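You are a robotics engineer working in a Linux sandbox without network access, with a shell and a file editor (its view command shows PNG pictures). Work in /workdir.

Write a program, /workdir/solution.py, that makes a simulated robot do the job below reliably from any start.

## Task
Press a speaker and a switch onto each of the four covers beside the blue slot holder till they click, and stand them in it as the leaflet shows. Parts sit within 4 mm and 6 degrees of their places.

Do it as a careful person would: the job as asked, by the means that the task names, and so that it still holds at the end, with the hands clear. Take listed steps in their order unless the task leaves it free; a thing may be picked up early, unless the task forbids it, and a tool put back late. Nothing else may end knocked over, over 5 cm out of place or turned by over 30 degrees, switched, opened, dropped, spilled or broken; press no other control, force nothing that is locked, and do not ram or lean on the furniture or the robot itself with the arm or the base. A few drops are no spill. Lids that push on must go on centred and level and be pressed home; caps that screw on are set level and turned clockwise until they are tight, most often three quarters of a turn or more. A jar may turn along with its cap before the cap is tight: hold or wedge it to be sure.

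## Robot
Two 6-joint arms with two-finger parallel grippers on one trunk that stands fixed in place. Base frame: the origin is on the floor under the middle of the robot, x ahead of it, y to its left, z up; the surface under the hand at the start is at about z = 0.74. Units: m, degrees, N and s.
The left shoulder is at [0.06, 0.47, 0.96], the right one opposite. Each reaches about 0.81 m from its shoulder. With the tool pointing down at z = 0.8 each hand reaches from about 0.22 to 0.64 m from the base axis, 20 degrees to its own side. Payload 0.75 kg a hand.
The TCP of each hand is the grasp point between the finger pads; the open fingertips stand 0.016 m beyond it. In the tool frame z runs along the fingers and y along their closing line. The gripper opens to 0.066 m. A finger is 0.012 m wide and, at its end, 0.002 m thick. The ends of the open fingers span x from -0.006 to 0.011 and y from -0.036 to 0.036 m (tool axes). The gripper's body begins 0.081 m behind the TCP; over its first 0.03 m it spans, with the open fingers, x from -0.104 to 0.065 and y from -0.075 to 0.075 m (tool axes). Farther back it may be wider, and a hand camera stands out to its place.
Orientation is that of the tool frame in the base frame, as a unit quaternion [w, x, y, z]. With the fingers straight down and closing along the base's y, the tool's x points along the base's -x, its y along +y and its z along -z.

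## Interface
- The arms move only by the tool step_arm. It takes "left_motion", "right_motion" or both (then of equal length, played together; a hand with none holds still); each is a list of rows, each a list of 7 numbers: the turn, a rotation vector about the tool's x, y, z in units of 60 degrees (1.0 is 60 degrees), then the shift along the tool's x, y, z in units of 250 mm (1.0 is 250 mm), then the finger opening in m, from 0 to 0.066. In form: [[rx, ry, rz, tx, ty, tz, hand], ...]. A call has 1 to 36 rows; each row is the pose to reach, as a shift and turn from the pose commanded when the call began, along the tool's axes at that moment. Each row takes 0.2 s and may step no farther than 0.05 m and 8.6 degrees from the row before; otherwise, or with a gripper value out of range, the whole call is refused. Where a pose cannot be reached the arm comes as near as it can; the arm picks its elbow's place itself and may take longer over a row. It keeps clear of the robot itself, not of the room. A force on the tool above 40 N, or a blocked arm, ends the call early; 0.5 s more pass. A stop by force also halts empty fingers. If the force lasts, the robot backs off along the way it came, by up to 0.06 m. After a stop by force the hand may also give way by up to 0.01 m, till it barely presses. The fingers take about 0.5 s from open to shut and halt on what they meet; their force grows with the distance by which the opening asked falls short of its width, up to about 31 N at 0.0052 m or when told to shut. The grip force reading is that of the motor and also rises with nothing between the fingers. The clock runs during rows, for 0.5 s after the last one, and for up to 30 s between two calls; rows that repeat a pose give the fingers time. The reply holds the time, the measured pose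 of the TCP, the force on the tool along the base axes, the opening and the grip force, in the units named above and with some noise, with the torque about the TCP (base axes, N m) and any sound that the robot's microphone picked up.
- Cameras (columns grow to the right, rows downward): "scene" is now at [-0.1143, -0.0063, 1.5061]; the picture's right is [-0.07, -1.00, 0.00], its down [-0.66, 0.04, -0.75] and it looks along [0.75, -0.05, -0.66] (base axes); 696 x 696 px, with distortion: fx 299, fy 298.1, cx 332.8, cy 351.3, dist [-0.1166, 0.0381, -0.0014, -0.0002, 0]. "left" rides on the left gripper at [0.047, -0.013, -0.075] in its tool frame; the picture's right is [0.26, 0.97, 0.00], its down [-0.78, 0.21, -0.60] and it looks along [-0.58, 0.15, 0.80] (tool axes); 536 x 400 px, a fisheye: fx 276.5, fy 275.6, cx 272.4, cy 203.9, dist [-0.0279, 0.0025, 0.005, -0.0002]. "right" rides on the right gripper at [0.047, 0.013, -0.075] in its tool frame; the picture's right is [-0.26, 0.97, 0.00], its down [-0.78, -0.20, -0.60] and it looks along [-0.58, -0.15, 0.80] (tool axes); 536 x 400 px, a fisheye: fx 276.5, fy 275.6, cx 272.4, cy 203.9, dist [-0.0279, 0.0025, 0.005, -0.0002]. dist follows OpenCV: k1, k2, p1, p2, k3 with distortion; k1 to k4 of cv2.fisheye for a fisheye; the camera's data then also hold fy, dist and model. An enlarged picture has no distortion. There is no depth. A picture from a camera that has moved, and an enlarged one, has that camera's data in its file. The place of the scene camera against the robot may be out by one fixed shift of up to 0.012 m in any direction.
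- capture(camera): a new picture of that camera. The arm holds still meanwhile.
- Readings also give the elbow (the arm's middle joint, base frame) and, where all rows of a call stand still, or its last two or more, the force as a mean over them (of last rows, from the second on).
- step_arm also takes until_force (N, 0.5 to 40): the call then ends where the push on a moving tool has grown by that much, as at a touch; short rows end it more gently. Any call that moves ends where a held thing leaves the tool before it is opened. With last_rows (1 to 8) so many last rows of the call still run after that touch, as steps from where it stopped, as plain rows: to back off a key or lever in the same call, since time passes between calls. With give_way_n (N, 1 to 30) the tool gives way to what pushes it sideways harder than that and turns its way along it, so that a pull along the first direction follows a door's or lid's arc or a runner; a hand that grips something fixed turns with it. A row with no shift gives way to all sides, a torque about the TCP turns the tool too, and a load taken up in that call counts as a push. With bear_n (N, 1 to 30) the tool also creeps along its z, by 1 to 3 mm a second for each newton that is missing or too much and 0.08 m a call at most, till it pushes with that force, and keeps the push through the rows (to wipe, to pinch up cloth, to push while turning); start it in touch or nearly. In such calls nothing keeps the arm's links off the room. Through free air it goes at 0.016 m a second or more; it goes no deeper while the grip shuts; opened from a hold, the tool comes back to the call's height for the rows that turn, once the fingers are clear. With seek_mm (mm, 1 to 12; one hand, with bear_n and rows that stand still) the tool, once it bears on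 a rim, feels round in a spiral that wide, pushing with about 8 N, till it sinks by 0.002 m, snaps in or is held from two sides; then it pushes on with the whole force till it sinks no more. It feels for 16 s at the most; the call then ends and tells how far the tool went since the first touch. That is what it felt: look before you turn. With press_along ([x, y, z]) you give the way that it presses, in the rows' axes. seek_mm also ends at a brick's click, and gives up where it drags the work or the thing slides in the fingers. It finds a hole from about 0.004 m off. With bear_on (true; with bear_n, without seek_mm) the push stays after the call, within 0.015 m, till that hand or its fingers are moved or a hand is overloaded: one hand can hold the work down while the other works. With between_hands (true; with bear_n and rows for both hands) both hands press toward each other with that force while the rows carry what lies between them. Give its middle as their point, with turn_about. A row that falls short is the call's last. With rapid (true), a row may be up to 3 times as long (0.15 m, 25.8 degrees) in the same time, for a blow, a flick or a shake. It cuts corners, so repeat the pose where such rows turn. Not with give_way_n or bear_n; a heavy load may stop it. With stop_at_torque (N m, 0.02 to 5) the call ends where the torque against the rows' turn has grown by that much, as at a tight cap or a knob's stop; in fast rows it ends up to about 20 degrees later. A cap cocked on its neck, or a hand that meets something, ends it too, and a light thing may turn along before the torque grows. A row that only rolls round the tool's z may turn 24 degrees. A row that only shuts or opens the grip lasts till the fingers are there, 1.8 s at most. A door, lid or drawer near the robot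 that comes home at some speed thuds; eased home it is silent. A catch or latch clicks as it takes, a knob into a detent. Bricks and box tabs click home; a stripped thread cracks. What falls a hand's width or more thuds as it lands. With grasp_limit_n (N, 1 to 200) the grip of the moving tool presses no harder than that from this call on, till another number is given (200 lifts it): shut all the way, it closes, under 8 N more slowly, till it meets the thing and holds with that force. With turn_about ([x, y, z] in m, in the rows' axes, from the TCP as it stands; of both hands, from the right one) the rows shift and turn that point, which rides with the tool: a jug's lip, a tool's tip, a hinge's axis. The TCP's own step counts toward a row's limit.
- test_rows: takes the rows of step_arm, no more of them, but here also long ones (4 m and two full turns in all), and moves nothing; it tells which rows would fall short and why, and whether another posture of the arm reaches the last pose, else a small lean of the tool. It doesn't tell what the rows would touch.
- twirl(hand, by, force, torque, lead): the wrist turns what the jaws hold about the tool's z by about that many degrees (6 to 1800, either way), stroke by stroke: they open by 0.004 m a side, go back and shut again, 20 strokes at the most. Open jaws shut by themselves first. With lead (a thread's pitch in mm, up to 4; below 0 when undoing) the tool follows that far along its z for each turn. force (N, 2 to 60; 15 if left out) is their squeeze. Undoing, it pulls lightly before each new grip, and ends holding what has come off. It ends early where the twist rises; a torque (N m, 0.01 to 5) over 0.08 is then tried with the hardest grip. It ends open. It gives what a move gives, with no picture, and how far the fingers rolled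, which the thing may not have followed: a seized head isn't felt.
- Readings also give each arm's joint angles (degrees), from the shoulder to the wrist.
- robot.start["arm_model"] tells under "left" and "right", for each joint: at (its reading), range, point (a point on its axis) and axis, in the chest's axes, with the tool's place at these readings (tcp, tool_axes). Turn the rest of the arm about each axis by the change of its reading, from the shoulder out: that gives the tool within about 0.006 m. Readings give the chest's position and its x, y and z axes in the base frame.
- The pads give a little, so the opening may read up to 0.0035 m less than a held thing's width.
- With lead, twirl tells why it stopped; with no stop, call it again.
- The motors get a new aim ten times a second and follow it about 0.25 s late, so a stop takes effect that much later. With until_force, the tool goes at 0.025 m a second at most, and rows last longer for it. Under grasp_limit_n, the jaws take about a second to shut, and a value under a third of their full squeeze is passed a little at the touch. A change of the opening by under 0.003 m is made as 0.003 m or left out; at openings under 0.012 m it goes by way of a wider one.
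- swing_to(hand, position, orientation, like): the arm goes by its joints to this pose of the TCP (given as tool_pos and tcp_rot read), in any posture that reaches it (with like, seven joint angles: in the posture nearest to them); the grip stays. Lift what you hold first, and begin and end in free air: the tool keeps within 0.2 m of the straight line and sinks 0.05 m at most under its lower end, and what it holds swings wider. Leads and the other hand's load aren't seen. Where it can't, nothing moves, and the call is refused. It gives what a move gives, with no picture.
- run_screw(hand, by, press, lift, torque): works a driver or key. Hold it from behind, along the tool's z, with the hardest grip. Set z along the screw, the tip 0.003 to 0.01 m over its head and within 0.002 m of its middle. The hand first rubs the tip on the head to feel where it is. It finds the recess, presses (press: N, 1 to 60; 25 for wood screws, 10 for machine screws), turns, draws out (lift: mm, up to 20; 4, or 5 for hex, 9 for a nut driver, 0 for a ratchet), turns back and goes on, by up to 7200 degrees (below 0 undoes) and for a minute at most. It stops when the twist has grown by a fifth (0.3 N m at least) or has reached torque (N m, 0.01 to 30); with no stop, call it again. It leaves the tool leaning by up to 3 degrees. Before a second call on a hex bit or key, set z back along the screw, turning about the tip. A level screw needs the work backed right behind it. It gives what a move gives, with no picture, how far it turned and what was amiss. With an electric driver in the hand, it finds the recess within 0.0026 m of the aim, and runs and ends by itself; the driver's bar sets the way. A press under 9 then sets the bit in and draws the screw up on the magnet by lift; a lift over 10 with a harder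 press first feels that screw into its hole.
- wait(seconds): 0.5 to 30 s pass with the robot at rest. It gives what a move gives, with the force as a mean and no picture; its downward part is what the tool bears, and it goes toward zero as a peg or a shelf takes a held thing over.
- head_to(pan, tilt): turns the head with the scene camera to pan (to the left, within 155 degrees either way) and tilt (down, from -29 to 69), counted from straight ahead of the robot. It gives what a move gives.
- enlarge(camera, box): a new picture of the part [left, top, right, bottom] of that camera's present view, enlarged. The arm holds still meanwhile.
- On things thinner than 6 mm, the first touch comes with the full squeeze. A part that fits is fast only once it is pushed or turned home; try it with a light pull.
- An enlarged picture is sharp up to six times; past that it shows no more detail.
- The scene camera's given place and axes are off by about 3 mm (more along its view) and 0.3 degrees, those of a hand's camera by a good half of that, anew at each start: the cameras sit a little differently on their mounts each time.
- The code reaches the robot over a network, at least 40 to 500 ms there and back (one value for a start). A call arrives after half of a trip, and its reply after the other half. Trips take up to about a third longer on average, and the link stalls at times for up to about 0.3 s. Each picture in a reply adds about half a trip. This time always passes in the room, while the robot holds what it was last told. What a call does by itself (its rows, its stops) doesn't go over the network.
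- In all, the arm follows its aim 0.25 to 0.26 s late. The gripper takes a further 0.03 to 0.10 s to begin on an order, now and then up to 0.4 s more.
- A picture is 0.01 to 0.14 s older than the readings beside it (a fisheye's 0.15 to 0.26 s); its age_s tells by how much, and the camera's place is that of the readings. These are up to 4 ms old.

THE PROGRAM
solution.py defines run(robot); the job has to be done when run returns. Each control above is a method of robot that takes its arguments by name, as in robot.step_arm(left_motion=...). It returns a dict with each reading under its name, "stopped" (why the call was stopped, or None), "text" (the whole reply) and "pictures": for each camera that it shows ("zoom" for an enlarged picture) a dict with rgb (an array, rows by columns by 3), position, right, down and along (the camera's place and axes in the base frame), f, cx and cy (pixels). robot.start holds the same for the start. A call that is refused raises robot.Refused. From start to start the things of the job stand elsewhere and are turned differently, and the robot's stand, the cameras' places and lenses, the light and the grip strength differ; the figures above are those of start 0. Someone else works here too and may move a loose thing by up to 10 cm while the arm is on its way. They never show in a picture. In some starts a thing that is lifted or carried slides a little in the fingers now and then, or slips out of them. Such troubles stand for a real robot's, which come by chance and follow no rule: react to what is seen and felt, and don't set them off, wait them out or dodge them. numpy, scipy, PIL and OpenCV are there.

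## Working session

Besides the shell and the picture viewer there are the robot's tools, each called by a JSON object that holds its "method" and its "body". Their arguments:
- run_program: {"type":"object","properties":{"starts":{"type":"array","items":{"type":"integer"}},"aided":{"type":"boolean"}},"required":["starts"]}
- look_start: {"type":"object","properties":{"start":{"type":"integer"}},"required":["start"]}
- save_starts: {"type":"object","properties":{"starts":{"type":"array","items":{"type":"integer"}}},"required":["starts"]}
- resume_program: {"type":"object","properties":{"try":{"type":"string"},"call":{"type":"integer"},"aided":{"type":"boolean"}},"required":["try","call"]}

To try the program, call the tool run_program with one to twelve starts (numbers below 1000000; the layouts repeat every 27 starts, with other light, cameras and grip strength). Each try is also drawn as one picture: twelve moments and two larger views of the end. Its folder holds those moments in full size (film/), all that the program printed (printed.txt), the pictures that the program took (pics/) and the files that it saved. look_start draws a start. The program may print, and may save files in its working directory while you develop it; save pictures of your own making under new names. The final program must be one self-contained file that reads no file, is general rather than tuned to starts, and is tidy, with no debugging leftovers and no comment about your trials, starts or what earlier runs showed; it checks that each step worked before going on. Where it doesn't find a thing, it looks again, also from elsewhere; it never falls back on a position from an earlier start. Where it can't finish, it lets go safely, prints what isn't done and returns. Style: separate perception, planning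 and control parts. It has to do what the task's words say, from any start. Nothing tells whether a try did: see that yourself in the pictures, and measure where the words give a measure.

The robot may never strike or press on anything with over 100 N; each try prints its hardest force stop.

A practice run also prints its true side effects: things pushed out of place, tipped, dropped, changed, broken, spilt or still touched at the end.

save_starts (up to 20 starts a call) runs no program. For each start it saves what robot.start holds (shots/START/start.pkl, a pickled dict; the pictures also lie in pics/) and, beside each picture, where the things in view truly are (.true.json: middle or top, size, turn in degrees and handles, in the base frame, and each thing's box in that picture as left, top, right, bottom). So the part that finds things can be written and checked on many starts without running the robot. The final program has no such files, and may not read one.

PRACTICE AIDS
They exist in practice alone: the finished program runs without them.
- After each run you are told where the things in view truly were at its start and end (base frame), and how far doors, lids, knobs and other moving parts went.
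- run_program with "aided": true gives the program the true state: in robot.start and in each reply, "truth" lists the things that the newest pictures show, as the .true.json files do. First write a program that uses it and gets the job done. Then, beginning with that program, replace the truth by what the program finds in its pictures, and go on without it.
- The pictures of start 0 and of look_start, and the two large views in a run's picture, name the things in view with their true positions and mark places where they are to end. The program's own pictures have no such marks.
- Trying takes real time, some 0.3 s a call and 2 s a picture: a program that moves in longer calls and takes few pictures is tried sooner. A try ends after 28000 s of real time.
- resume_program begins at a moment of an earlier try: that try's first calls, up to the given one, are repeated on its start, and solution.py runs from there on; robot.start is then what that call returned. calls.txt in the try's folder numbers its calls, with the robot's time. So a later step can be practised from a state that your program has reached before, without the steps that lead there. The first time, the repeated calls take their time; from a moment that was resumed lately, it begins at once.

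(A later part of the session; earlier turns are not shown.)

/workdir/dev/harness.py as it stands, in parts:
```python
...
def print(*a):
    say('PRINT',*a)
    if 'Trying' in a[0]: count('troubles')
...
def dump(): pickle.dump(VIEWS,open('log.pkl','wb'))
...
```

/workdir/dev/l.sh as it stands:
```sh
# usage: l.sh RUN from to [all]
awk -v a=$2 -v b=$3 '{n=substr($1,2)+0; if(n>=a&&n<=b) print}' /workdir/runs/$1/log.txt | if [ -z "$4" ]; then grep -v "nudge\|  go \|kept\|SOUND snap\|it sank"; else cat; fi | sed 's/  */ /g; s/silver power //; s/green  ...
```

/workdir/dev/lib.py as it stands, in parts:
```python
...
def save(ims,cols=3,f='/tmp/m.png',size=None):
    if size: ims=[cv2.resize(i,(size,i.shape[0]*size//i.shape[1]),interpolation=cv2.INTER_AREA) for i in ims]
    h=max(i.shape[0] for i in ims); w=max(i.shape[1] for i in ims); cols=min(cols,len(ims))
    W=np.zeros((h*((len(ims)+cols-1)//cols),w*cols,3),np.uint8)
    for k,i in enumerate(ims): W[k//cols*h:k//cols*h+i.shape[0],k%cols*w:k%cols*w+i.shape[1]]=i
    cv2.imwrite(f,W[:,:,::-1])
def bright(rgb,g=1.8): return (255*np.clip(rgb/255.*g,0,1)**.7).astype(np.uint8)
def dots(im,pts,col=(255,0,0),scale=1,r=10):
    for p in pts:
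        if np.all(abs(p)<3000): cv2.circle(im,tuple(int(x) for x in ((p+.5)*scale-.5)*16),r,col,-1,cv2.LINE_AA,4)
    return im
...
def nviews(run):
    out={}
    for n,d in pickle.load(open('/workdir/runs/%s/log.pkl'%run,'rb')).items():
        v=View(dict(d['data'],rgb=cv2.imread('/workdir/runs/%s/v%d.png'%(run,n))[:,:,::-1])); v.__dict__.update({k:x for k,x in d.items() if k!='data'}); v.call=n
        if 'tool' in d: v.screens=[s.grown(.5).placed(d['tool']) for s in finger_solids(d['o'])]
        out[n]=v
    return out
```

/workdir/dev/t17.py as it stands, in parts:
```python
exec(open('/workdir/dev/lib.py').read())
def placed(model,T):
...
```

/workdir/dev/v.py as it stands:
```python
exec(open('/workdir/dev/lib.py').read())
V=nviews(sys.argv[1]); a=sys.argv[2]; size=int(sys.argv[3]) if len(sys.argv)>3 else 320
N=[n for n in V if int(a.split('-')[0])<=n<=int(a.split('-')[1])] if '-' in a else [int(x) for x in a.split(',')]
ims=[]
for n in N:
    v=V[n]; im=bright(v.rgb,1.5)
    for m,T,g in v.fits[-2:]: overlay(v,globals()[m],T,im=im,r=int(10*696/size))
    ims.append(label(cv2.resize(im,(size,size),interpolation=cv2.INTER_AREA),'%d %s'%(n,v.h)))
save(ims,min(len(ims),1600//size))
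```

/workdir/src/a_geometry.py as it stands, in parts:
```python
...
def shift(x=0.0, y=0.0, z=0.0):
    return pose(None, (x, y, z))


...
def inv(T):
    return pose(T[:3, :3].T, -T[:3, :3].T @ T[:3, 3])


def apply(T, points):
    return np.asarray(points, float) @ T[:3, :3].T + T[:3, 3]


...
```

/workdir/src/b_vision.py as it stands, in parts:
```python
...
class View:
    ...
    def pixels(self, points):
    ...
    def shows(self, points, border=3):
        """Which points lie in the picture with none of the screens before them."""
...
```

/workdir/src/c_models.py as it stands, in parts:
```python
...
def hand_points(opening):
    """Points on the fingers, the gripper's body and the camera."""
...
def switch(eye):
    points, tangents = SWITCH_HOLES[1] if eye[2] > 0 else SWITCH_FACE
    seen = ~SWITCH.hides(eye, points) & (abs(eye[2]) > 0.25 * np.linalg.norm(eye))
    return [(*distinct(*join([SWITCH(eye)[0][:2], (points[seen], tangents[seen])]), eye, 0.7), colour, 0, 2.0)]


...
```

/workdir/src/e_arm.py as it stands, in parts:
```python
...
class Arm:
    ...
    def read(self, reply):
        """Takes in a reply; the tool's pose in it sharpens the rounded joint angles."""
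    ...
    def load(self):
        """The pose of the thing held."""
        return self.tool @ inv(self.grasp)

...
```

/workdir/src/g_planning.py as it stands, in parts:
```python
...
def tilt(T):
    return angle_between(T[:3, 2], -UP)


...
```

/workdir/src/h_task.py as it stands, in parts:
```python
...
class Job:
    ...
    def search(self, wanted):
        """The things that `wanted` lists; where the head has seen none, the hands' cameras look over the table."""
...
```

{"method": "run_program", "body": {"starts": [0], "aided": true}}

```text
start 0: the program ran to its end; ended at 16 s after 60 calls; force stops 0; side effects: none; picture: runs/034_start0/film.png
truly, at the start (base frame, m): bare safe cover middle [0.399, -0.056, 0.749], turned -87.0 degrees; bare safe cover middle [0.402, -0.232, 0.749], turned -159.0 degrees; bare safe cover middle [0.603, -0.055, 0.749], turned -84.0 degrees; bare safe cover middle [0.626, -0.212, 0.749], turned -93.0 degrees; green safe speaker middle [0.4, 0.172, 0.756], turned -90.0 degrees; silver power switch middle [0.307, 0.181, 0.743], turned -80.0 degrees; green safe speaker middle [0.4, 0.136, 0.756], turned -90.0 degrees; silver power switch middle [0.302, 0.112, 0.743], turned 73.0 degrees; green safe speaker middle [0.4, 0.1, 0.756], turned -90.0 degrees; silver power switch middle [0.302, 0.053, 0.743], turned 77.0 degrees; green safe speaker middle [0.4, 0.064, 0.756], turned -90.0 degrees; silver power switch middle [0.358, 0.064, 0.757], turned -90.0 degrees; white parts board middle [0.378, 0.118, 0.747], turned -90.0 degrees; grey tray middle [0.415, 0.305, 0.751], turned -90.0 degrees
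truly, at the end (base frame, m): bare safe cover middle [0.399, -0.056, 0.749], turned -87.0 degrees; bare safe cover middle [0.402, -0.232, 0.749], turned -159.0 degrees; bare safe cover middle [0.603, -0.055, 0.749], turned -84.0 degrees; bare safe cover middle [0.626, -0.212, 0.749], turned -93.0 degrees; green safe speaker middle [0.4, 0.172, 0.756], turned -90.0 degrees; silver power switch middle [0.307, 0.181, 0.743], turned -80.0 degrees; green safe speaker middle [0.4, 0.136, 0.756], turned -90.0 degrees; silver power switch middle [0.302, 0.112, 0.743], turned 73.0 degrees; green safe speaker middle [0.4, 0.1, 0.756], turned -90.0 degrees; silver power switch middle [0.302, 0.053, 0.743], turned 77.0 degrees; green safe speaker middle [0.4, 0.064, 0.756], turned -90.0 degrees; silver power switch middle [0.358, 0.064, 0.757], turned -90.0 degrees; yellow cloth middle [0.452, 0.537, 0.756], its own corners [[0.421, 0.619, 0.741], [0.372, 0.531, 0.76], [0.416, 0.433, 0.741], [0.537, 0.543, 0.741]], 30% lying open; grey tray middle [0.415, 0.305, 0.751], turned -90.0 degrees; green circuit board middle [0.535, -0.467, 0.752], turned -90.0 degrees; red door shell middle [0.535, -0.634, 0.748], turned -90.0 degrees
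```

```bash
cd /workdir && cut -c1-900 runs/034_start0/log.txt | head -20; cat > /tmp/a.py <<'E'
exec(open('/workdir/dev/lib.py').read())
O=pickle.load(open('/workdir/runs/034_start0/probe.pkl','rb'))
for s,P,r in O[:54:4]: print(s,len(P),r['text'][:260].replace('\n',' | '))
E
python3 /tmp/a.py
```

```text
[3 4s] left hand would fall short: row 23, 24, 25, 26, 27 (row 23: the arm would meet the robot's body; short by 0.013 m and 0.0 degrees; no clear posture reaches the last pose from here; it does with the tool turned by [-7.0, 13.0, 0.0] degrees about the base axes) ['stopped', 'text', 'left hand would fall short', 'truth', 'pictures']
[4 4s] left hand would fall short: row 9, 10, 11, 12, 13, 14, 15 (row 9: joint 6 at its end (1 is at the shoulder); short by 0.088 m and 1.0 degrees; no clear posture reaches the last pose from here) ['stopped', 'text', 'left hand would fall short', 'truth', 'pictures']
[5 4s] left hand would fall short: row 19, 20, 21, 22, 23, 24, 25, 26, 27 (row 19: the arm would meet the robot's body; short by 0.004 m and 0.0 degrees; no clear posture reaches the last pose from here) ['stopped', 'text', 'left hand would fall short', 'truth', 'pictures']
[46 13s] right hand would fall short: row 23, 24, 25, 26, 27 (row 23: the arm would meet the robot's body; short by 0.013 m and 0.0 degrees; no clear posture reaches the last pose from here; it does with the tool turned by [-7.0, 13.0, 0.0] degrees about the base axes) ['stopped', 'text', 'right hand would fall short', 'truth', 'pictures']
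[47 13s] right hand would fall short: row 21, 22, 23, 24, 25, 26, 27 (row 21: the arm would meet the robot's body; short by 0.004 m and 0.0 degrees; no clear posture reaches the last pose from here) ['stopped', 'text', 'right hand would fall short', 'truth', 'pictures']
[48 13s] right hand would fall short: row 19, 20, 21, 22, 23, 24, 25, 26, 27 (row 19: the arm would meet the robot's body; short by 0.004 m and 0.0 degrees; no clear posture reaches the last pose from here) ['stopped', 'text', 'right hand would fall short', 'truth', 'pictures']
[60 16s] END cpu 0.75
left 27 left hand would fall short: row 23, 24, 25, 26, 27 (row 23: the arm would meet the robot's body; short by 0.013 m and 0.0 degrees; no clear posture reaches the last pose from here; it does with the tool turned by [-7.0, 13.0, 0.0] degrees about the base axes)
left 27 left hand would fall short: row 17, 18, 19, 20, 21, 22, 23, 24, 25, 26, 27 (row 17: the arm would meet the robot's body; short by 0.006 m and 0.0 degrees; no clear posture reaches the last pose from here)
left 27 left hand would fall short: row 21, 22, 23, 24, 25, 26, 27 (row 21: the arm would meet the robot's body; short by 0.008 m and 0.0 degrees; no clear posture reaches the last pose from here)
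left 27 left hand would fall short: row 16, 17, 18, 19, 20, 21, 22, 23, 24, 25, 26, 27 (row 16: the arm would meet the robot's body; short by 0.011 m and 0.0 degrees; no clear posture reaches the last pose from here)
left 22 left hand would fall short: row 9, 10, 11, 12, 13, 14, 15, 16, 17, 18, 19, 20, 21, 22 (row 9: the arm would meet the robot's body; short by 0.005 m and 0.0 degrees; no clear posture reaches the last pose from here)
left 27 left hand would fall short: row 15, 16, 17, 18, 19, 20, 21, 22, 23, 24, 25, 26, 27 (row 15: the arm would meet the robot's body; short by 0.011 m and 0.0 degrees; no clear posture reaches the last pose from here)
left 27 left hand would fall short: row 25, 26, 27 (row 25: the arm would meet the robot's body; short by 0.007 m and 0.0 degrees; no clear posture reaches the last pose from here)
left 27 left hand would fall short: row 21, 22, 23, 24, 25, 26, 27 (row 21: the arm would meet the robot's body; short by 0.005 m and 0.0 degrees; no clear posture reaches the last pose from here)
left 27 every row is in reach
left 17 left hand would fall short: row 1, 2, 3, 4, 5, 6, 7, 8, 9, 10, 11, 12, 13, 14, 15, 16, 17 (row 1: joint 6 at its end (1 is at the shoulder); short by 0.014 m and 11.0 degrees; no clear posture reaches the last pose from here)
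right 27 right hand would fall short: row 23, 24, 25, 26, 27 (row 23: the arm would meet the robot's body; short by 0.013 m and 0.0 degrees; no clear posture reaches the last pose from here; it does with the tool turned by [-7.0, 13.0, 0.0] degrees about the base axes)
right 15 right hand would fall short: row 1, 2, 3, 4, 5, 6, 7, 8, 9, 10, 11, 12, 13, 14, 15 (row 1: joint 6 at its end (1 is at the shoulder); short by 0.014 m and 11.0 degrees; no clear posture reaches the last pose from here)
right 13 right hand would fall short: row 1, 2, 3, 4, 5, 6, 7, 8, 9, 10, 11, 12, 13 (row 1: joint 6 at its end (1 is at the shoulder); short by 0.018 m and 11.0 degrees; no clear posture reaches the last pose from here)
right 17 right hand would fall short: row 12, 13, 14, 15, 16, 17 (row 12: the arm would meet the robot's body; short by 0.077 m and 0.0 degrees; no clear posture reaches the last pose from here)
```

```bash
cd /workdir && cat > /tmp/a.py <<'E'
exec(open('/workdir/dev/lib.py').read())
import re
O=pickle.load(open('/workdir/runs/034_start0/probe.pkl','rb'))
B=[]
for s,P,r in O:
    m=re.search(r"row (\d+): the arm would meet the robot's body; short by ([\d.]+)",r['text'])
    if not m or float(m[2])>0.02 or m[1]=='1': continue
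    T=shift(x=1000*float(m[2]))@P[int(m[1])-1]
    pts=apply(T,hand_points(35)); k=pts[:,0].argmin()
    B.append(T)
    print(s[0],T[:3,3].round(),'tilt %2d'%tilt(T),'xaxis',T[:3,0].round(1),'minx',pts[k].round(),hand_points(35)[k], 'w',apply(T,(0,0,-100)).round())
pickle.dump(B,open('/tmp/B.pkl','wb'))
E
python3 /tmp/a.py | sed 's/  */ /g'
```

```text
l [213. 124. 855.] tilt 6 xaxis [-0.3 -1. -0.1] minx [113. 76. 954.] [ 65. 75. -111.] w [204. 118. 954.]
l [244. 211. 814.] tilt 14 xaxis [-0.4 -0.9 -0.2] minx [124. 178. 896.] [ 65. 75. -111.] w [220. 201. 910.]
l [248. 103. 773.] tilt 18 xaxis [-0.9 -0.4 -0.2] minx [127. 133. 912.] [ 65. 40. -170.] w [219. 116. 868.]
l [266. 210. 788.] tilt 21 xaxis [-0.6 0.8 0. ] minx [139. 196. 864.] [ 65. -75. -111.] w [237. 187. 881.]
l [243. 201. 814.] tilt 12 xaxis [0.5 0.9 0. ] minx [105. 161. 905.] [-104. -75. -111.] w [224. 211. 912.]
l [272. 126. 772.] tilt 28 xaxis [-0.9 0. -0.4] minx [138. 138. 901.] [ 65. 40. -170.] w [228. 108. 860.]
l [228. 171. 845.] tilt 26 xaxis [-0. 1. -0.2] minx [112. 245. 902.] [ 65. -75. -111.] w [186. 186. 935.]
l [280. 123. 811.] tilt 33 xaxis [ 0.1 1. -0.2] minx [150. 50. 891.] [-104. -75. -111.] w [231. 150. 894.]
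l [221. 186. 839.] tilt 8 xaxis [-0.1 -1. -0.1] minx [127. 120. 934.] [ 65. 75. -111.] w [207. 180. 938.]
l [208. -31. 846.] tilt 38 xaxis [-0.6 -0.5 -0.6] minx [ 53. -82. 935.] [ 65. 40. -170.] w [154. -62. 924.]
l [281. 39. 761.] tilt 29 xaxis [-0.6 0.8 -0.2] minx [137. 40. 879.] [ 65. -40. -170.] w [235. 24. 848.]
l [288. 41. 782.] tilt 28 xaxis [-0.4 0.9 0. ] minx [154. 56. 844.] [ 65. -75. -111.] w [244. 22. 869.]
l [281. -6. 808.] tilt 40 xaxis [-0.7 0.4 -0.6] minx [114. -6. 890.] [ 65. -40. -170.] w [217. 1. 885.]
l [274. -51. 827.] tilt 41 xaxis [-0.6 0.8 -0.1] minx [113. -70. 920.] [ 65. -40. -170.] w [215. -80. 902.]
l [295. 178. 785.] tilt 34 xaxis [ 0.1 1. -0.2] minx [167. 111. 928.] [-104. -40. -170.] w [243. 200. 867.]
l [205. -37. 843.] tilt 7 xaxis [-0.9 -0.4 -0.1] minx [100. 3. 940.] [ 65. 75. -111.] w [192. -35. 942.]
l [286. 92. 771.] tilt 28 xaxis [-0.5 0.8 -0.3] minx [145. 133. 885.] [ 65. -40. -170.] w [239. 100. 858.]
l [291. 175. 803.] tilt 39 xaxis [-0.5 0.8 -0.3] minx [128. 184. 894.] [ 65. -40. -170.] w [229. 164. 881.]
l [235. 63. 814.] tilt 8 xaxis [ 0. -1. -0.1] minx [145. 155. 925.] [-104. 75. -111.] w [223. 53. 913.]
l [255. 32. 767.] tilt 11 xaxis [-0.9 0.3 -0.2] minx [150. 3. 919.] [ 65. -40. -170.] w [236. 25. 865.]
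l [240. -14. 798.] tilt 18 xaxis [-0.9 -0.4 -0.3] minx [115. -13. 936.] [ 65. 40. -170.] w [208. -21. 892.]
l [187. 151. 844.] tilt 32 xaxis [-0.8 -0. -0.5] minx [ 40. 127. 956.] [ 65. -40. -170.] w [134. 161. 928.]
l [238. 72. 771.] tilt 9 xaxis [-0.9 -0.3 -0.1] minx [136. 126. 865.] [ 65. 75. -111.] w [223. 77. 870.]
l [275. 53. 818.] tilt 43 xaxis [-0.7 0.6 -0.4] minx [108. 22. 893.] [ 65. -40. -170.] w [211. 27. 890.]
l [261. 213. 820.] tilt 41 xaxis [-0.7 -0.2 -0.7] minx [ 95. 210. 905.] [ 65. 40. -170.] w [197. 196. 895.]
l [225. -32. 809.] tilt 9 xaxis [-0.8 0.5 -0.2] minx [116. -55. 907.] [ 65. -75. -111.] w [211. -24. 907.]
l [273. 204. 779.] tilt 17 xaxis [ 0. 1. -0.1] minx [169. 111. 875.] [-104. -75. -111.] w [245. 215. 874.]
l [295. 51. 800.] tilt 42 xaxis [0.5 0.9 0.1] minx [115. 24. 889.] [-104. -40. -170.] w [233. 79. 873.]
l [259. 213. 796.] tilt 28 xaxis [-0.9 -0.3 -0.4] minx [115. 248. 908.] [ 65. 40. -170.] w [211. 221. 884.]
l [280. 121. 762.] tilt 22 xaxis [-0.1 -1. -0.3] minx [168. 48. 827.] [ 65. 75. -111.] w [250. 98. 854.]
l [242. 101. 797.] tilt 21 xaxis [-0.9 -0.5 -0.2] minx [116. 137. 930.] [ 65. 40. -170.] w [210. 119. 890.]
r [ 213. -124. 855.] tilt 6 xaxis [-0.3 -1. -0.1] minx [ 113. -172. 954.] [ 65. 75. -111.] w [ 204. -131. 954.]
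r [224. -92. 843.] tilt 18 xaxis [ 0.1 -1. 0. ] minx [104. -3. 922.] [-104. 75. -111.] w [192. -95. 938.]
r [ 244. -211. 814.] tilt 14 xaxis [-0.4 -0.9 -0.2] minx [ 124. -244. 896.] [ 65. 75. -111.] w [ 220. -221. 910.]
r [ 262. -103. 773.] tilt 18 xaxis [-0.9 -0.4 -0.2] minx [141. -73. 912.] [ 65. 40. -170.] w [233. -91. 868.]
r [ 274. -126. 772.] tilt 28 xaxis [-0.9 0. -0.4] minx [ 140. -113. 901.] [ 65. 40. -170.] w [ 230. -144. 860.]
r [ 287. -270. 764.] tilt 23 xaxis [-0.1 -1. -0. ] minx [ 168. -325. 834.] [ 65. 75. -111.] w [ 247. -268. 855.]
r [ 221. -186. 839.] tilt 8 xaxis [-0.1 -1. -0.1] minx [ 127. -252. 934.] [ 65. 75. -111.] w [ 207. -192. 938.]
r [209. 31. 846.] tilt 38 xaxis [-0.6 -0.5 -0.6] minx [ 54. -21. 935.] [ 65. 40. -170.] w [155. -1. 924.]
r [281. -39. 761.] tilt 29 xaxis [-0.6 0.8 -0.2] minx [137. -38. 879.] [ 65. -40. -170.] w [235. -53. 848.]
r [271. 6. 808.] tilt 40 xaxis [-0.7 0.4 -0.6] minx [104. 6. 890.] [ 65. -40. -170.] w [207. 13. 885.]
```

```bash
cd /workdir && cat > /tmp/a.py <<'E'
exec(open('/workdir/dev/lib.py').read())
B=pickle.load(open('/tmp/B.pkl','rb')); V=nviews('033_start1')
def dist(P,X,Z):
    d=np.c_[P[:,0]-X,P[:,2]-Z]; return (np.linalg.norm(np.maximum(d,0),axis=1)+np.minimum(d.max(1),0)).min()
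sets={'hand':hand_points(35),'box':np.array(list(itertools.product(np.linspace(-104,65,9),np.linspace(-75,75,8),(-81,-111)))),
 'axis':np.array([(0,0,z) for z in range(-150,0,10)]),'rail':np.array([(0,y,-95) for y in range(-60,61,10)]+[(47,0,-75)]+[(0,0,z) for z in range(-150,0,10)])}
for name,H in sets.items():
    best=min((np.std([dist(apply(T,H),X,Z) for T in B]),X,Z) for X in range(60,200,10) for Z in range(780,960,10))
    d=np.array([dist(apply(T,H),*best[1:]) for T in B]); print(name,best,np.sort(d).round(),[round(dist(apply(V[n].tool,H),*best[1:])) for n in (338,340,376,378)])
E
python3 /tmp/a.py
```

```text
hand (np.float64(12.150236673117252), 190, 840) [-40. -34. -34. -32. -29. -28. -27. -25. -25. -22. -21. -21. -21. -18. -16. -14. -13. -13. -12. -11. -10. -10. -10. -10.  -8.  -8.  -5.  -4.  -2.  -2.  -1.   1.   1.   1.   2.   2.   2.   2.   2.   3.   3.] [-31, -23, 0, 0]
box (np.float64(16.78614916117239), 150, 900) [-36. -36. -30. -28. -26. -25. -24. -22. -22. -21. -21. -20. -19. -19. -19. -18. -14. -14. -11. -10.  -8.  -8.  -7.  -6.  -5.  -3.  -2.  -0.   1.   4.   4.   4.  10.  13.  15.  18.  18.  18.  19.  25.  25.] [-8, 2, 25, 40]
axis (np.float64(11.327354517330917), 190, 810) [35. 42. 42. 44. 45. 45. 45. 45. 45. 46. 49. 49. 52. 53. 53. 53. 54. 56. 56. 57. 57. 57. 58. 59. 59. 59. 60. 61. 66. 66. 68. 69. 70. 71. 71. 74. 75. 75. 75. 77. 78.] [98, 100, 96, 98]
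rail (np.float64(10.933011041956167), 190, 880) [-15. -14. -13. -11.  -9.  -7.  -7.  -6.  -5.  -5.  -5.  -5.  -1.  -0.   2.   3.   4.   4.   5.   7.   7.   7.   7.   7.   8.   8.   9.   9.  10.  10.  10.  14.  16.  16.  20.  21.  21.  21.  21.  25.  25.] [45, 55, 48, 62]
```

```bash
cd /workdir && sh dev/l.sh 033_start1 432 545 | grep -v "SURVEY\|plan_next\|FIT_PART\|EXAMINE ->" | cut -c1-140 | head -70
```

```text
[434 784s] grip right (15.0,) -> 15.00
[441 796s] TRUE white parts board [389. 110. 747.] -87.00 0 [0.74, 0.754]
[445 804s] TRUE cover [359. -44. 749.] 90.00 0 [0.74, 0.759]
[445 804s] EXAMINE glint<[ 480.2 -102.5 745. ] 0>
[449 814s] TRUE switch [ 481. -102. 747.] -92.00 17 [0.736, 0.758]
[451 817s] TRUE switch [ 481. -102. 747.] -92.00 17 [0.736, 0.758]
[451 817s] find 449 451 0.69 447 [-1.74 -1.66 -0.55] z [0.29 0.01 0.96] y [ 0.96 -0.04 -0.29] knob 0.20
[451 817s] FIND_KNOB switch<[ 477.6 -104.1 741.6] -91> 0.20
[455 833s] TRUE switch [ 481. -102. 747.] -92.00 17 [0.736, 0.758]
[455 833s] fit 455 switch 0.73 226 off [-5.2 -0.4 1.4 -0. 2.8 -0.6]
[457 835s] TRUE switch [ 481. -102. 747.] -92.00 17 [0.736, 0.758]
[457 835s] fit 457 switch 0.70 218 off [-5. -0.4 1.8 0.2 2.6 -0.6]
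[457 835s] plan_picking -> (12.95 right G(w6 o20 t20 c0.5) set down) cpu 0.1
[457 835s] EXAMINE glint<[333.9 139.3 745. ] 0>
[461 843s] TRUE switch [337. 139. 743.] 180.00 90 [0.74, 0.747]
[463 846s] TRUE switch [337. 139. 743.] 180.00 90 [0.74, 0.747]
[463 846s] find 461 463 0.75 429 [ 2.15 -0.85 -3.47] z [-1. 0.05 0.01] y [0.05 1. 0.01] knob 0.34
[463 846s] FIND_KNOB switch<[339.1 138.3 741.5] -56> 0.34
[465 858s] TRUE switch [337. 139. 743.] 180.00 90 [0.74, 0.747]
[465 858s] fit 465 switch 0.63 203 off [-0.4 -0.7 0.2 -0.4 0.5 0.8]
[467 861s] TRUE switch [337. 139. 743.] 180.00 90 [0.74, 0.747]
[467 861s] fit 467 switch 0.69 240 off [-1.2 -2.2 0.5 -0.4 0.6 0.9]
[469 867s] TRUE switch [337. 139. 743.] 180.00 90 [0.74, 0.747]
[469 867s] fit 469 switch 0.53 197 off [ 0.3 0.9 0.7 -0.2 -0.6 0.4]
[469 867s] plan_picking -> None cpu 0.2
[471 873s] COME_TO right switch<[ 477.6 -104.1 741.6] -91> G(w6 o20 t20 c0.5)
[473 876s] TRUE switch [ 481. -102. 747.] -92.00 17 [0.736, 0.758]
[473 876s] fit 473 switch 0.56 126 off [-4.2 0.1 1.8 0.4 -0.4 -1.1]
[475 878s] TRUE switch [ 481. -102. 747.] -92.00 17 [0.736, 0.758]
[475 878s] fit 475 switch 0.38 96 off [-0. -0.4 0.8 -0.4 0.3 -0.6]
[479 883s] TAKE right switch<[478.3 -99.8 744.1] -93> G(w6 o20 t20 c0.5) 15
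[480 885s] grip right (0, 15) -> 6.00
[482 887s] TRUE switch [ 482. -102. 792.] -93.00 17 [0.781, 0.803]
[482 887s] fit 482 switch 0.49 87 off [ 0.6 -1. 0.4 0.5 -0.2 -1.1]
[482 887s] SET_DOWN right ()
[482 887s] LAY right <[ 472. -100. 745.] -59> 15.00
[486 894s] grip right (15.0,) -> 15.00
[493 906s] TRUE white parts board [389. 110. 747.] -87.00 0 [0.74, 0.754]
[497 914s] TRUE cover [359. -44. 749.] 90.00 0 [0.74, 0.759]
[497 914s] EXAMINE glint<[ 475.8 -101. 745. ] 0>
[501 925s] TRUE switch [ 476. -100. 747.] -59.00 17 [0.736, 0.758]
[503 928s] TRUE switch [ 476. -100. 747.] -59.00 17 [0.736, 0.758]
[503 928s] find 501 503 0.65 391 [-2.85 -0.7 0.06] z [0.25 0.16 0.96] y [ 0.82 0.5 -0.3 ] knob 0.40
[503 928s] FIND_KNOB switch<[ 472.2 -102.2 742.2] -58> 0.40
[503 928s] plan_picking -> (12.72 right G(w6 o20 t20 c0.5) set down) cpu 0.1
[503 928s] EXAMINE glint<[333.9 139.3 745. ] 0>
[505 939s] TRUE switch [337. 139. 743.] 180.00 90 [0.74, 0.747]
[507 942s] TRUE switch [337. 139. 743.] 180.00 90 [0.74, 0.747]
[507 942s] find 505 507 0.75 424 [ 2.09 -1.02 -3.37] z [-1. 0.05 0.01] y [0.05 1. 0.01] knob 0.34
[507 942s] FIND_KNOB switch<[338.9 138.1 741.6] -51> 0.34
[509 952s] TRUE switch [337. 139. 743.] 180.00 90 [0.74, 0.747]
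[509 952s] fit 509 switch 0.68 220 off [-0.5 -0.4 -0.1 -0.3 0.6 0.6]
[511 957s] TRUE switch [337. 139. 743.] 180.00 90 [0.74, 0.747]
[511 957s] fit 511 switch 0.67 207 off [ 0.6 0.4 0.6 -0.3 -0.4 0.2]
[511 957s] plan_picking -> None cpu 0.1
[513 962s] COME_TO right switch<[ 472.2 -102.2 742.2] -58> G(w6 o20 t20 c0.5)
[515 966s] TRUE switch [ 476. -100. 747.] -59.00 17 [0.736, 0.758]
[515 966s] fit 515 switch 0.53 132 off [-2.7 2.3 1.8 0.5 -1.3 -1.1]
[517 968s] TRUE switch [ 476. -100. 747.] -59.00 17 [0.736, 0.758]
[517 968s] fit 517 switch 0.51 133 off [-0.6 -0.9 1.6 -1.4 2.8 1.2]
[522 974s] TAKE right switch<[472.4 -98.1 745. ] -59> G(w6 o20 t20 c0.5) 15
[523 976s] grip right (0, 15) -> 6.00
[525 978s] TRUE switch [476. -99. 792.] -59.00 17 [0.781, 0.803]
[525 978s] fit 525 switch 0.47 82 off [ 0.7 0. -3. -6.1 0.5 -1.7]
[525 978s] SET_DOWN right ()
[525 978s] LAY right <[ 472. -100. 745.] -90> 15.00
[530 986s] grip right (15.0,) -> 15.00
[537 998s] TRUE white parts board [389. 110. 747.] -87.00 0 [0.74, 0.754]
[541 1006s] TRUE cover [359. -44. 749.] 90.00 0 [0.74, 0.759]
[541 1006s] EXAMINE glint<[333.9 139.3 745. ] 0>
```

```bash
cd /workdir && sh dev/l.sh 033_start3 196 300 all | grep -v "nudge\|plan_next\|EXAMINE ->\|kept" | cut -c1-140 | head -100
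```

```text
[197 290s] TAKE left switch<[308.8 197.3 741.6] 63> G(w26.8 o35 t99 c1.8) 15
[198 291s] grip left (0, 15) -> 26.80
[199 293s] go left [313. 196. 800.] err [ 1.4 -1.5 0.6] [-0.4 -0.3 0.2] q [ 43. 26. 107. 9. 56. 11.]
[200 293s] TRUE switch [306. 200. 789.] 74.00 91 [0.785, 0.794]
[200 293s] fit 200 switch 0.76 218 off [ 2.1 0.1 0.3 -2.2 0.1 2. ]
[200 293s] HAND_OVER left <[370. 25. 810.] 92> G(w6 o20 t0 c0.0)
[201 296s] go left [370. 38. 816.] err [-0.3 -0.7 1.4] [-0.1 -0.2 -0.1] q [ 40. 34. 105. 91. 36. 56.]
[202 296s] TRUE switch [369. 23. 816.] 92.00 50 [0.808, 0.823]
[202 296s] fit 202 switch 0.75 217 off [ 0. 0. -0.1 -0.2 0.2 0.7]
[202 296s] COME_TO right switch<[369.7 24.3 811.3] 93> G(w6 o20 t0 c0.0)
[203 300s] go right [373. -15. 845.] err [-2.2 -2.4 -4.6] [-0.3 0.1 0.3] q [ 43. 33. 101. 83. 33. -26.]
[204 300s] TRUE switch [370. 23. 815.] 92.00 50 [0.807, 0.822]
[204 300s] fit 204 switch 0.51 142 off [-0.2 -1.9 0.8 0.1 -0.1 -0.8]
[205 302s] go right [375. 2. 830.] err [-1.6 -1.6 -2.9] [-0.1 0.3 0.2] q [ 45. 37. 97. 84. 33. -24.]
[206 302s] TRUE switch [370. 23. 814.] 93.00 50 [0.807, 0.822]
[206 302s] fit 206 switch 0.44 116 off [-0.2 -0.1 0.8 0.3 0.8 -0.6]
[207 304s] go right [375. 6. 827.] err [-1.6 -1.1 -3.5] [-0.1 0.2 0.1] q [ 45. 38. 95. 82. 32. -21.]
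[210 307s] grip right (0, 200) -> 5.90
[211 308s] grip left (38,) -> 37.80
[212 310s] go left [371. 72. 844.] err [ 0.5 0.5 -0.3] [ 0.2 -0.3 0. ] q [ 36. 28. 110. 87. 38. 57.]
[213 313s] go left [328. 474. 962.] err [ 0.5 -1.8 -1.4] [-0.2 0.1 0.2] q [ 0. -14. 124. 0. 70. 0.]
[214 314s] HAND_OVER -> right cpu 0.7
[215 317s] go right [307. 21. 806.] err [-0.6 -0. -2.4] [ 0. -0.1 0.2] q [ 63. 49. 61. 3. 69. -28.]
[216 317s] TRUE switch [306. 19. 789.] -180.00 0 [0.782, 0.797]
[216 317s] fit 216 switch 0.52 110 off [-0. 0.2 -1.3 5.5 -1.6 0.2]
[217 317s] TRUE cover [347. 25. 749.] -179.00 0 [0.74, 0.759]
[217 317s] fit 217 lying_cover 0.89 102 off [ 4.2 2.1 0.6 -0.1 -0.1 1.5]
[218 319s] go right [302. 32. 788.] err [-1.1 -1.9 -2.2] [-0.4 -0. -0. ] q [ 63. 48. 67. 4. 59. -29.]
[219 321s] go right [302. 32. 773.] err [-1.5 -2.3 -3.9] [-0.7 0.3 0.1] q [ 63. 50. 67. 4. 57. -29.]
[223 342s] press right False [-1.6 -3. -4.9 -2. 1.1 -1.6]
[224 344s] go right [304. 35. 788.] err [-6.5 -0.3 -2.6] [-0.6 0.5 1.4] q [ 64. 48. 67. 4. 57. -29.]
[226 346s] go right [303. 18. 808.] err [-0.1 -0.3 -2. ] [0. 0.1 0.1] q [ 62. 44. 71. 4. 59. -30.]
[227 346s] TRUE switch [302. 16. 792.] -179.00 7 [0.783, 0.801]
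[227 346s] fit 227 switch 0.55 116 off [-0.1 -0.3 0.1 -1.1 -0.4 -0.2]
[228 346s] TRUE cover [346. 8. 785.] -176.00 9 [0.764, 0.805]
[228 346s] fit 228 lying_cover 0.00 0 off [ 0.4 -16.3 1.4 0. 0. 0. ]
[229 346s] TRUE cover [346. 8. 784.] -176.00 9 [0.764, 0.805]
[229 346s] fit 229 lying_cover 0.01 1 off [ 0.5 -21.8 1.9 0. -0. -0.3]
[229 346s] PRINT Trying again: a cover is not where it was.
[229 346s] RECOVER
[230 348s] go right [303. 17. 826.] err [-0.4 -1. -1.7] [-0.3 0.1 0.1] q [ 62. 42. 70. 4. 61. -30.]
[232 349s] TRUE switch [303. 16. 811.] -178.00 7 [0.802, 0.82]
[232 349s] fit 232 switch 0.52 111 off [-0. -0.1 -0.1 -0.1 0.1 0. ]
[232 349s] SET_DOWN right
[232 349s] LAY right <[440. -76. 745.] 150> 15.00
[233 352s] go right [440. -74. 809.] err [-0.9 -1.1 -1.1] [-0.3 0. 0.3] q [ 46. 45. 69. 1. 61. -14.]
[234 354s] go right [440. -74. 769.] err [-0.5 -0.6 -0.1] [-0.1 -0.1 0.1] q [ 46. 49. 69. 1. 56. -14.]
[238 358s] grip right (15.0,) -> 15.00
[239 359s] go right [440. -74. 805.] err [-0.3 -0.5 -0.5] [ 0.1 0. -0.1] q [ 46. 46. 68. 2. 62. -14.]
[240 363s] go right [ 329. -473. 963.] err [0. 0.1 0. ] [ 0. -0.1 0. ] q [ 0. -14. 124. 0. 70. -0.]
[243 363s] SURVEY 1 ['speaker'] (cover<[603.8 39.6 740. ] -91> cover<[459. -94.5 740. ] 151> cover<[ 585.4 -114.8 740. ] -89>) (board<[391.9
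[243 363s] TAKE_COVER right cover<[459. -94.5 740. ] 151> G(w34.4 o54 t0 c0.0)
[244 369s] go right [ 454. -145. 825.] err [-2.1 -1. -0.4] [0. 0.1 0.4] q [39. 39. 77. 3. 64. 66.]
[245 369s] TRUE cover [457. -94. 751.] 151.00 1 [0.74, 0.761]
[245 369s] fit 245 lying_cover 0.87 132 off [ 0.4 0.4 1. 0. 0.2 -0.2]
[246 371s] go right [ 453. -145. 765.] err [-4. -2.5 -2.3] [-0.5 0.7 0.1] q [39. 45. 78. 3. 57. 67.]
[247 372s] TAKE right cover<[458.5 -94.6 741. ] 151> G(w34.4 o54 t0 c0.0) 200
[248 374s] grip right (0, 200) -> 34.50
[249 375s] go right [ 453. -144. 805.] err [ 0.6 0. -0.6] [ 0.1 -0.3 -0.1] q [39. 42. 76. 3. 62. 67.]
[250 375s] TRUE cover [458. -93. 795.] 152.00 1 [0.784, 0.806]
[250 375s] fit 250 raised 0.70 81 off [-0.2 0.1 1.9 -1.1 0.2 0.1]
[250 375s] LAY right <[350. 25. 740.] 180> 54
[251 378s] go right [369. -22. 804.] err [ 0.4 -1.2 -1.4] [-0. -0. 0.] q [55. 49. 62. 2. 69. 55.]
[252 380s] go right [369. -22. 764.] err [-1.5 -1.7 -1.4] [-0.3 0.2 0. ] q [55. 53. 63. 2. 65. 55.]
[255 383s] grip right (54,) -> 54.50
[256 385s] go right [369. -20. 805.] err [ 0.1 0.4 -0.5] [-0. -0. -0.1] q [55. 50. 60. 2. 71. 55.]
[257 385s] TRUE cover [348. 27. 749.] -180.00 0 [0.74, 0.759]
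[257 385s] fit 257 lying_cover 0.88 98 off [ 0.1 -0.6 0.1 -0.1 -0.2 0.6]
[257 385s] FIT_PART cover<[349.9 25.6 740.1] -179> switch
[257 385s] EXAMINE glint<[439.6 -86.6 746.5] 0>
[258 388s] go right [ 329. -473. 963.] err [ 1.5 -0. 1.2] [ 0. -0. -0.1] q [ -0. -14. 124. 0. 70. 0.]
[260 393s] go left [423. -75. 797.] err [ 1.1 0.3 -2.4] [0.3 0.2 0.2] q [57. 63. 37. -4. 62. 21.]
[261 393s] TRUE speaker [313. -29. 758.] 180.00 0 [0.756, 0.761]
[262 396s] go left [437. -58. 793.] err [-0.9 0.7 -0.5] [0.4 0.3 0.1] q [ 47. 56. 54. 28. 48. -54.]
[263 396s] TRUE speaker [313. -29. 758.] 180.00 0 [0.756, 0.761]
[263 396s] find 261 263 0.00 0 [ -9.04 -4.56 -18.73] z [-0.09 -0.31 -0.95] y [-0.36 -0.88 0.32] knob 0.08
[264 405s] go left [434. -67. 797.] err [-0. -0.2 -2.2] [ 0. 0.2 -0.4] q [ 51. 63. 38. 13. 62. -32.]
[265 405s] TRUE speaker [313. -29. 758.] 180.00 0 [0.756, 0.761]
[266 408s] go left [413. -77. 793.] err [-0.3 1.2 -0.5] [ 0.3 0.1 -0.1] q [ 61. 58. 51. -22. 51. 50.]
[267 408s] TRUE speaker [313. -29. 758.] 180.00 0 [0.756, 0.761]
[267 408s] find 265 267 0.00 0 [ 4.7 1.1 -17. ] z [-0.19 -0.93 -0.31] y [-0.05 -0.31 0.95] knob 0.02
[267 408s] EXAMINE glint<[312.2 248.4 745. ] 0>
[268 421s] go left [311. 249. 799.] err [0.7 0.1 1.9] [-0.2 -0.2 -0.1] q [ 39. 16. 124. 4. 40. 14.]
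[269 421s] TRUE switch [310. 250. 743.] 16.00 90 [0.74, 0.747]
[270 424s] go left [312. 250. 799.] err [ 1.9 -1.4 1.1] [-0.3 -0.3 0.3] q [ 39. 16. 124. 4. 40. -55.]
[271 424s] TRUE switch [310. 250. 743.] 16.00 90 [0.74, 0.747]
[271 424s] find 269 271 0.68 403 [-1.68 0.34 -3.27] z [0.97 0.24 0. ] y [ 0.24 -0.97 0.01] knob 2.20
[271 424s] FIND_KNOB switch<[307.6 248. 741.7] 109> 2.20
[271 424s] plan_picking -> (3.97 left G(w26.8 o35 t99 c1.8) hand over) cpu 0.3
[271 424s] COME_TO left switch<[307.6 248. 741.7] 109> G(w26.8 o35 t99 c1.8)
[272 433s] go left [296. 245. 791.] err [ 1.1 -0.9 1.3] [-0.3 -0.1 0.3] q [ 47. 14. 131. -13. 31. -108.]
[273 433s] TRUE switch [310. 250. 743.] 16.00 90 [0.74, 0.747]
[273 433s] fit 273 switch 0.72 157 off [-2.2 0.6 -1. 0.2 0.9 -0.8]
[274 435s] go left [299. 246. 765.] err [ 0.9 -0.7 2.9] [ 0. 0.1 -0. ] q [ 46. 19. 131. -18. 26. -103.]
[275 435s] TRUE switch [310. 250. 743.] 16.00 90 [0.74, 0.747]
[275 435s] fit 275 switch 0.72 159 off [ 0.4 -0.3 -0.3 0.4 -0.6 -0.4]
[276 437s] go left [300. 246. 759.] err [-0.3 -1. 1.6] [ 0.2 -0.1 -0.2] q [ 46. 20. 131. -18. 25. -103.]
[279 440s] TAKE left switch<[306.4 247.3 739.9] 116> G(w26.8 o35 t99 c1.8) 15
[280 441s] grip left (0, 15) -> 26.80
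[281 443s] go left [300. 250. 800.] err [ 0.9 -2.2 0.7] [-0.2 -0.5 0.1] q [ 46. 12. 131. -13. 31. -108.]
```

```bash
cd /workdir && sh dev/l.sh 033_start3 219 224 all; python3 dev/v.py 033_start3 216,217,227,228,232,245,257,284 400;  sh dev/l.sh 033_start3 281 296 all | grep -v nudge | cut -c1-130
```

```text
[219 321s] go right [302. 32. 773.] err [-1.5 -2.3 -3.9] [-0.7 0.3 0.1] q [ 63. 50. 67. 4. 57. -29.]
[220 322s] nudge right [ 1.5 2.4 -1.1] left [-0.7 -1.6 -0.1] F [-5.3 -9.3 1.4]
[221 323s] nudge right [-0.7 -1.6 -0.1] left [-1. -1.7 -1.5] F [-4.2 -8.3 1.2]
[222 324s] nudge right [-1. -1.7 -1.5] left [-0.4 -0.5 -0.4] F [2.3 4.7 0.8]
[223 342s] press right False [-1.6 -3. -4.9 -2. 1.1 -1.6]
[224 344s] go right [304. 35. 788.] err [-6.5 -0.3 -2.6] [-0.6 0.5 1.4] q [ 64. 48. 67. 4. 57. -29.]
[281 443s] go left [300. 250. 800.] err [ 0.9 -2.2 0.7] [-0.2 -0.5 0.1] q [ 46. 12. 131. -13. 31. -108.]
[282 443s] TRUE switch [312. 252. 794.] 102.00 92 [0.787, 0.8]
[282 443s] fit 282 switch 0.62 117 off [ 2.6 0.6 1.6 3.2 -10.3 -3.9]
[282 443s] HAND_OVER left <[370. 25. 816.5] 84> G(w6 o20 t0 c0.0)
[283 449s] go left [371. 38. 820.] err [ 1.2 -0.8 2.6] [-0.2 -0.1 -0. ] q [ 39. 35. 106. 99. 40. 41.]
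[284 449s] TRUE switch [371. 24. 826.] 74.00 47 [0.816, 0.836]
[284 449s] fit 284 switch 0.54 99 off [-0.4 0.1 -0.6 0. -4.2 1.2]
[284 449s] COME_TO right switch<[371.1 24.4 818.3] 86> G(w6 o20 t0 c0.0)
[285 452s] go right [374. -20. 845.] err [-0. -0.6 0.8] [-0.1 -0. 0.2] q [ 41. 34. 104. 101. 40. -40.]
[286 452s] TRUE switch [371. 24. 826.] 74.00 47 [0.816, 0.835]
[286 452s] fit 286 switch 0.10 27 off [-0.5 0.2 0.7 0.3 4.9 -0. ]
[286 452s] PRINT Trying again: a switch is not where it was.
[286 452s] RECOVER
[287 454s] grip right (32.5,) -> 32.40
[288 455s] go right [374. -51. 863.] err [0.7 1.1 0.7] [ 0. -0.4 0.1] q [ 38. 30. 109. 99. 42. -40.]
[290 460s] go right [ 329. -473. 963.] err [0.5 1. 0.9] [ 0.1 -0. 0.2] q [ 0. -14. 124. 0. 70. -0.]
[292 462s] go left [372. 38. 842.] err [1.1 0.6 0.3] [ 0.2 -0.2 0.1] q [ 39. 32. 106. 96. 39. 46.]
[294 463s] TRUE switch [372. 25. 846.] 74.00 48 [0.837, 0.856]
[294 463s] fit 294 switch 0.60 122 off [ 2.2 -0.4 0.8 0.6 14. -4.4]
[294 463s] SET_DOWN left
[294 463s] PRINT Trying again: there is no room to lay the switch down.
[294 463s] RECOVER
[295 465s] go left [373. 38. 862.] err [ 0.6 -0.4 1.7] [-0.2 -0.5 -0.1] q [ 39. 29. 106. 93. 39. 49.]
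```

View /tmp/m.png

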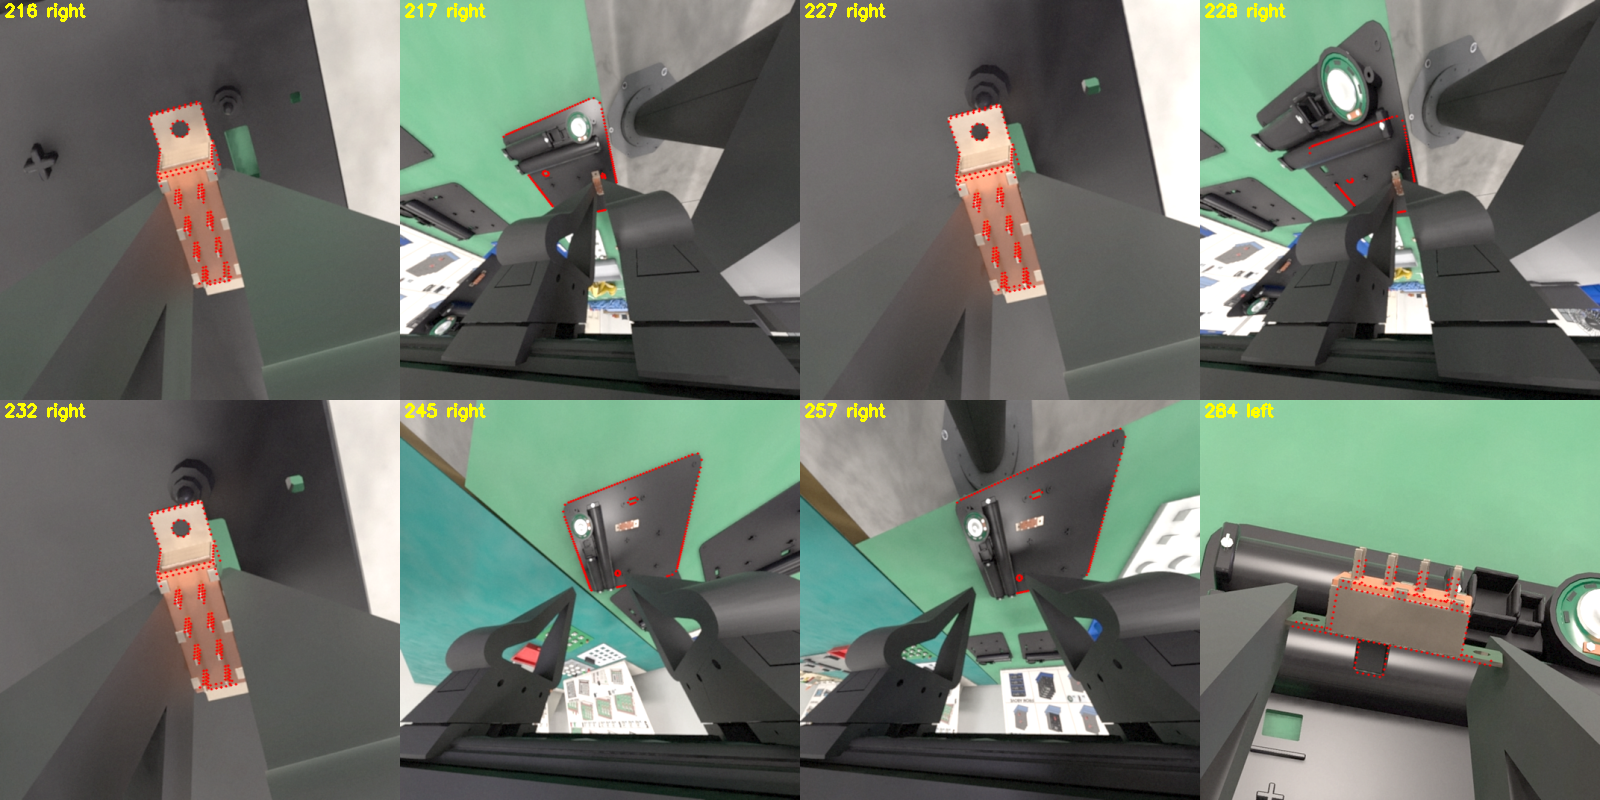

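```bash
cd /workdir && cat > /tmp/a.py <<'E'
exec(open('/workdir/dev/lib.py').read())
ims=[]
for run,n in (('033_start3',216),('033_start1',425)):
    v=nviews(run)[n]; m,T,g=v.fits[-1]
    k=2
    for P in (g,T):
        im=cv2.resize(bright(v.rgb,1.1),None,fx=k,fy=k,interpolation=cv2.INTER_CUBIC)
        for Q,*_ in switch(apply(inv(P),v.eye)):
            Q=apply(P,Q); s=v.shows(Q); dots(im,v.pixels(Q[s]),(255,0,0),k,r=24); dots(im,v.pixels(Q[~s]),(0,0,255),k,r=20)
        c=(v.pixels(apply(g,(0,0,4)))*k).astype(int); ims.append(im[max(0,c[1]-430):c[1]+430,max(0,c[0]-200):c[0]+200])
    print(v.rgb.shape,v.o,apply(inv(g),v.eye))
save(ims,4)
E
python3 /tmp/a.py
```

```text
(536, 536, 3) 5.8999999999999995 [12.94 43.28 89.4 ]
(536, 536, 3) 6.0 [13.98 44.87 95.22]
```

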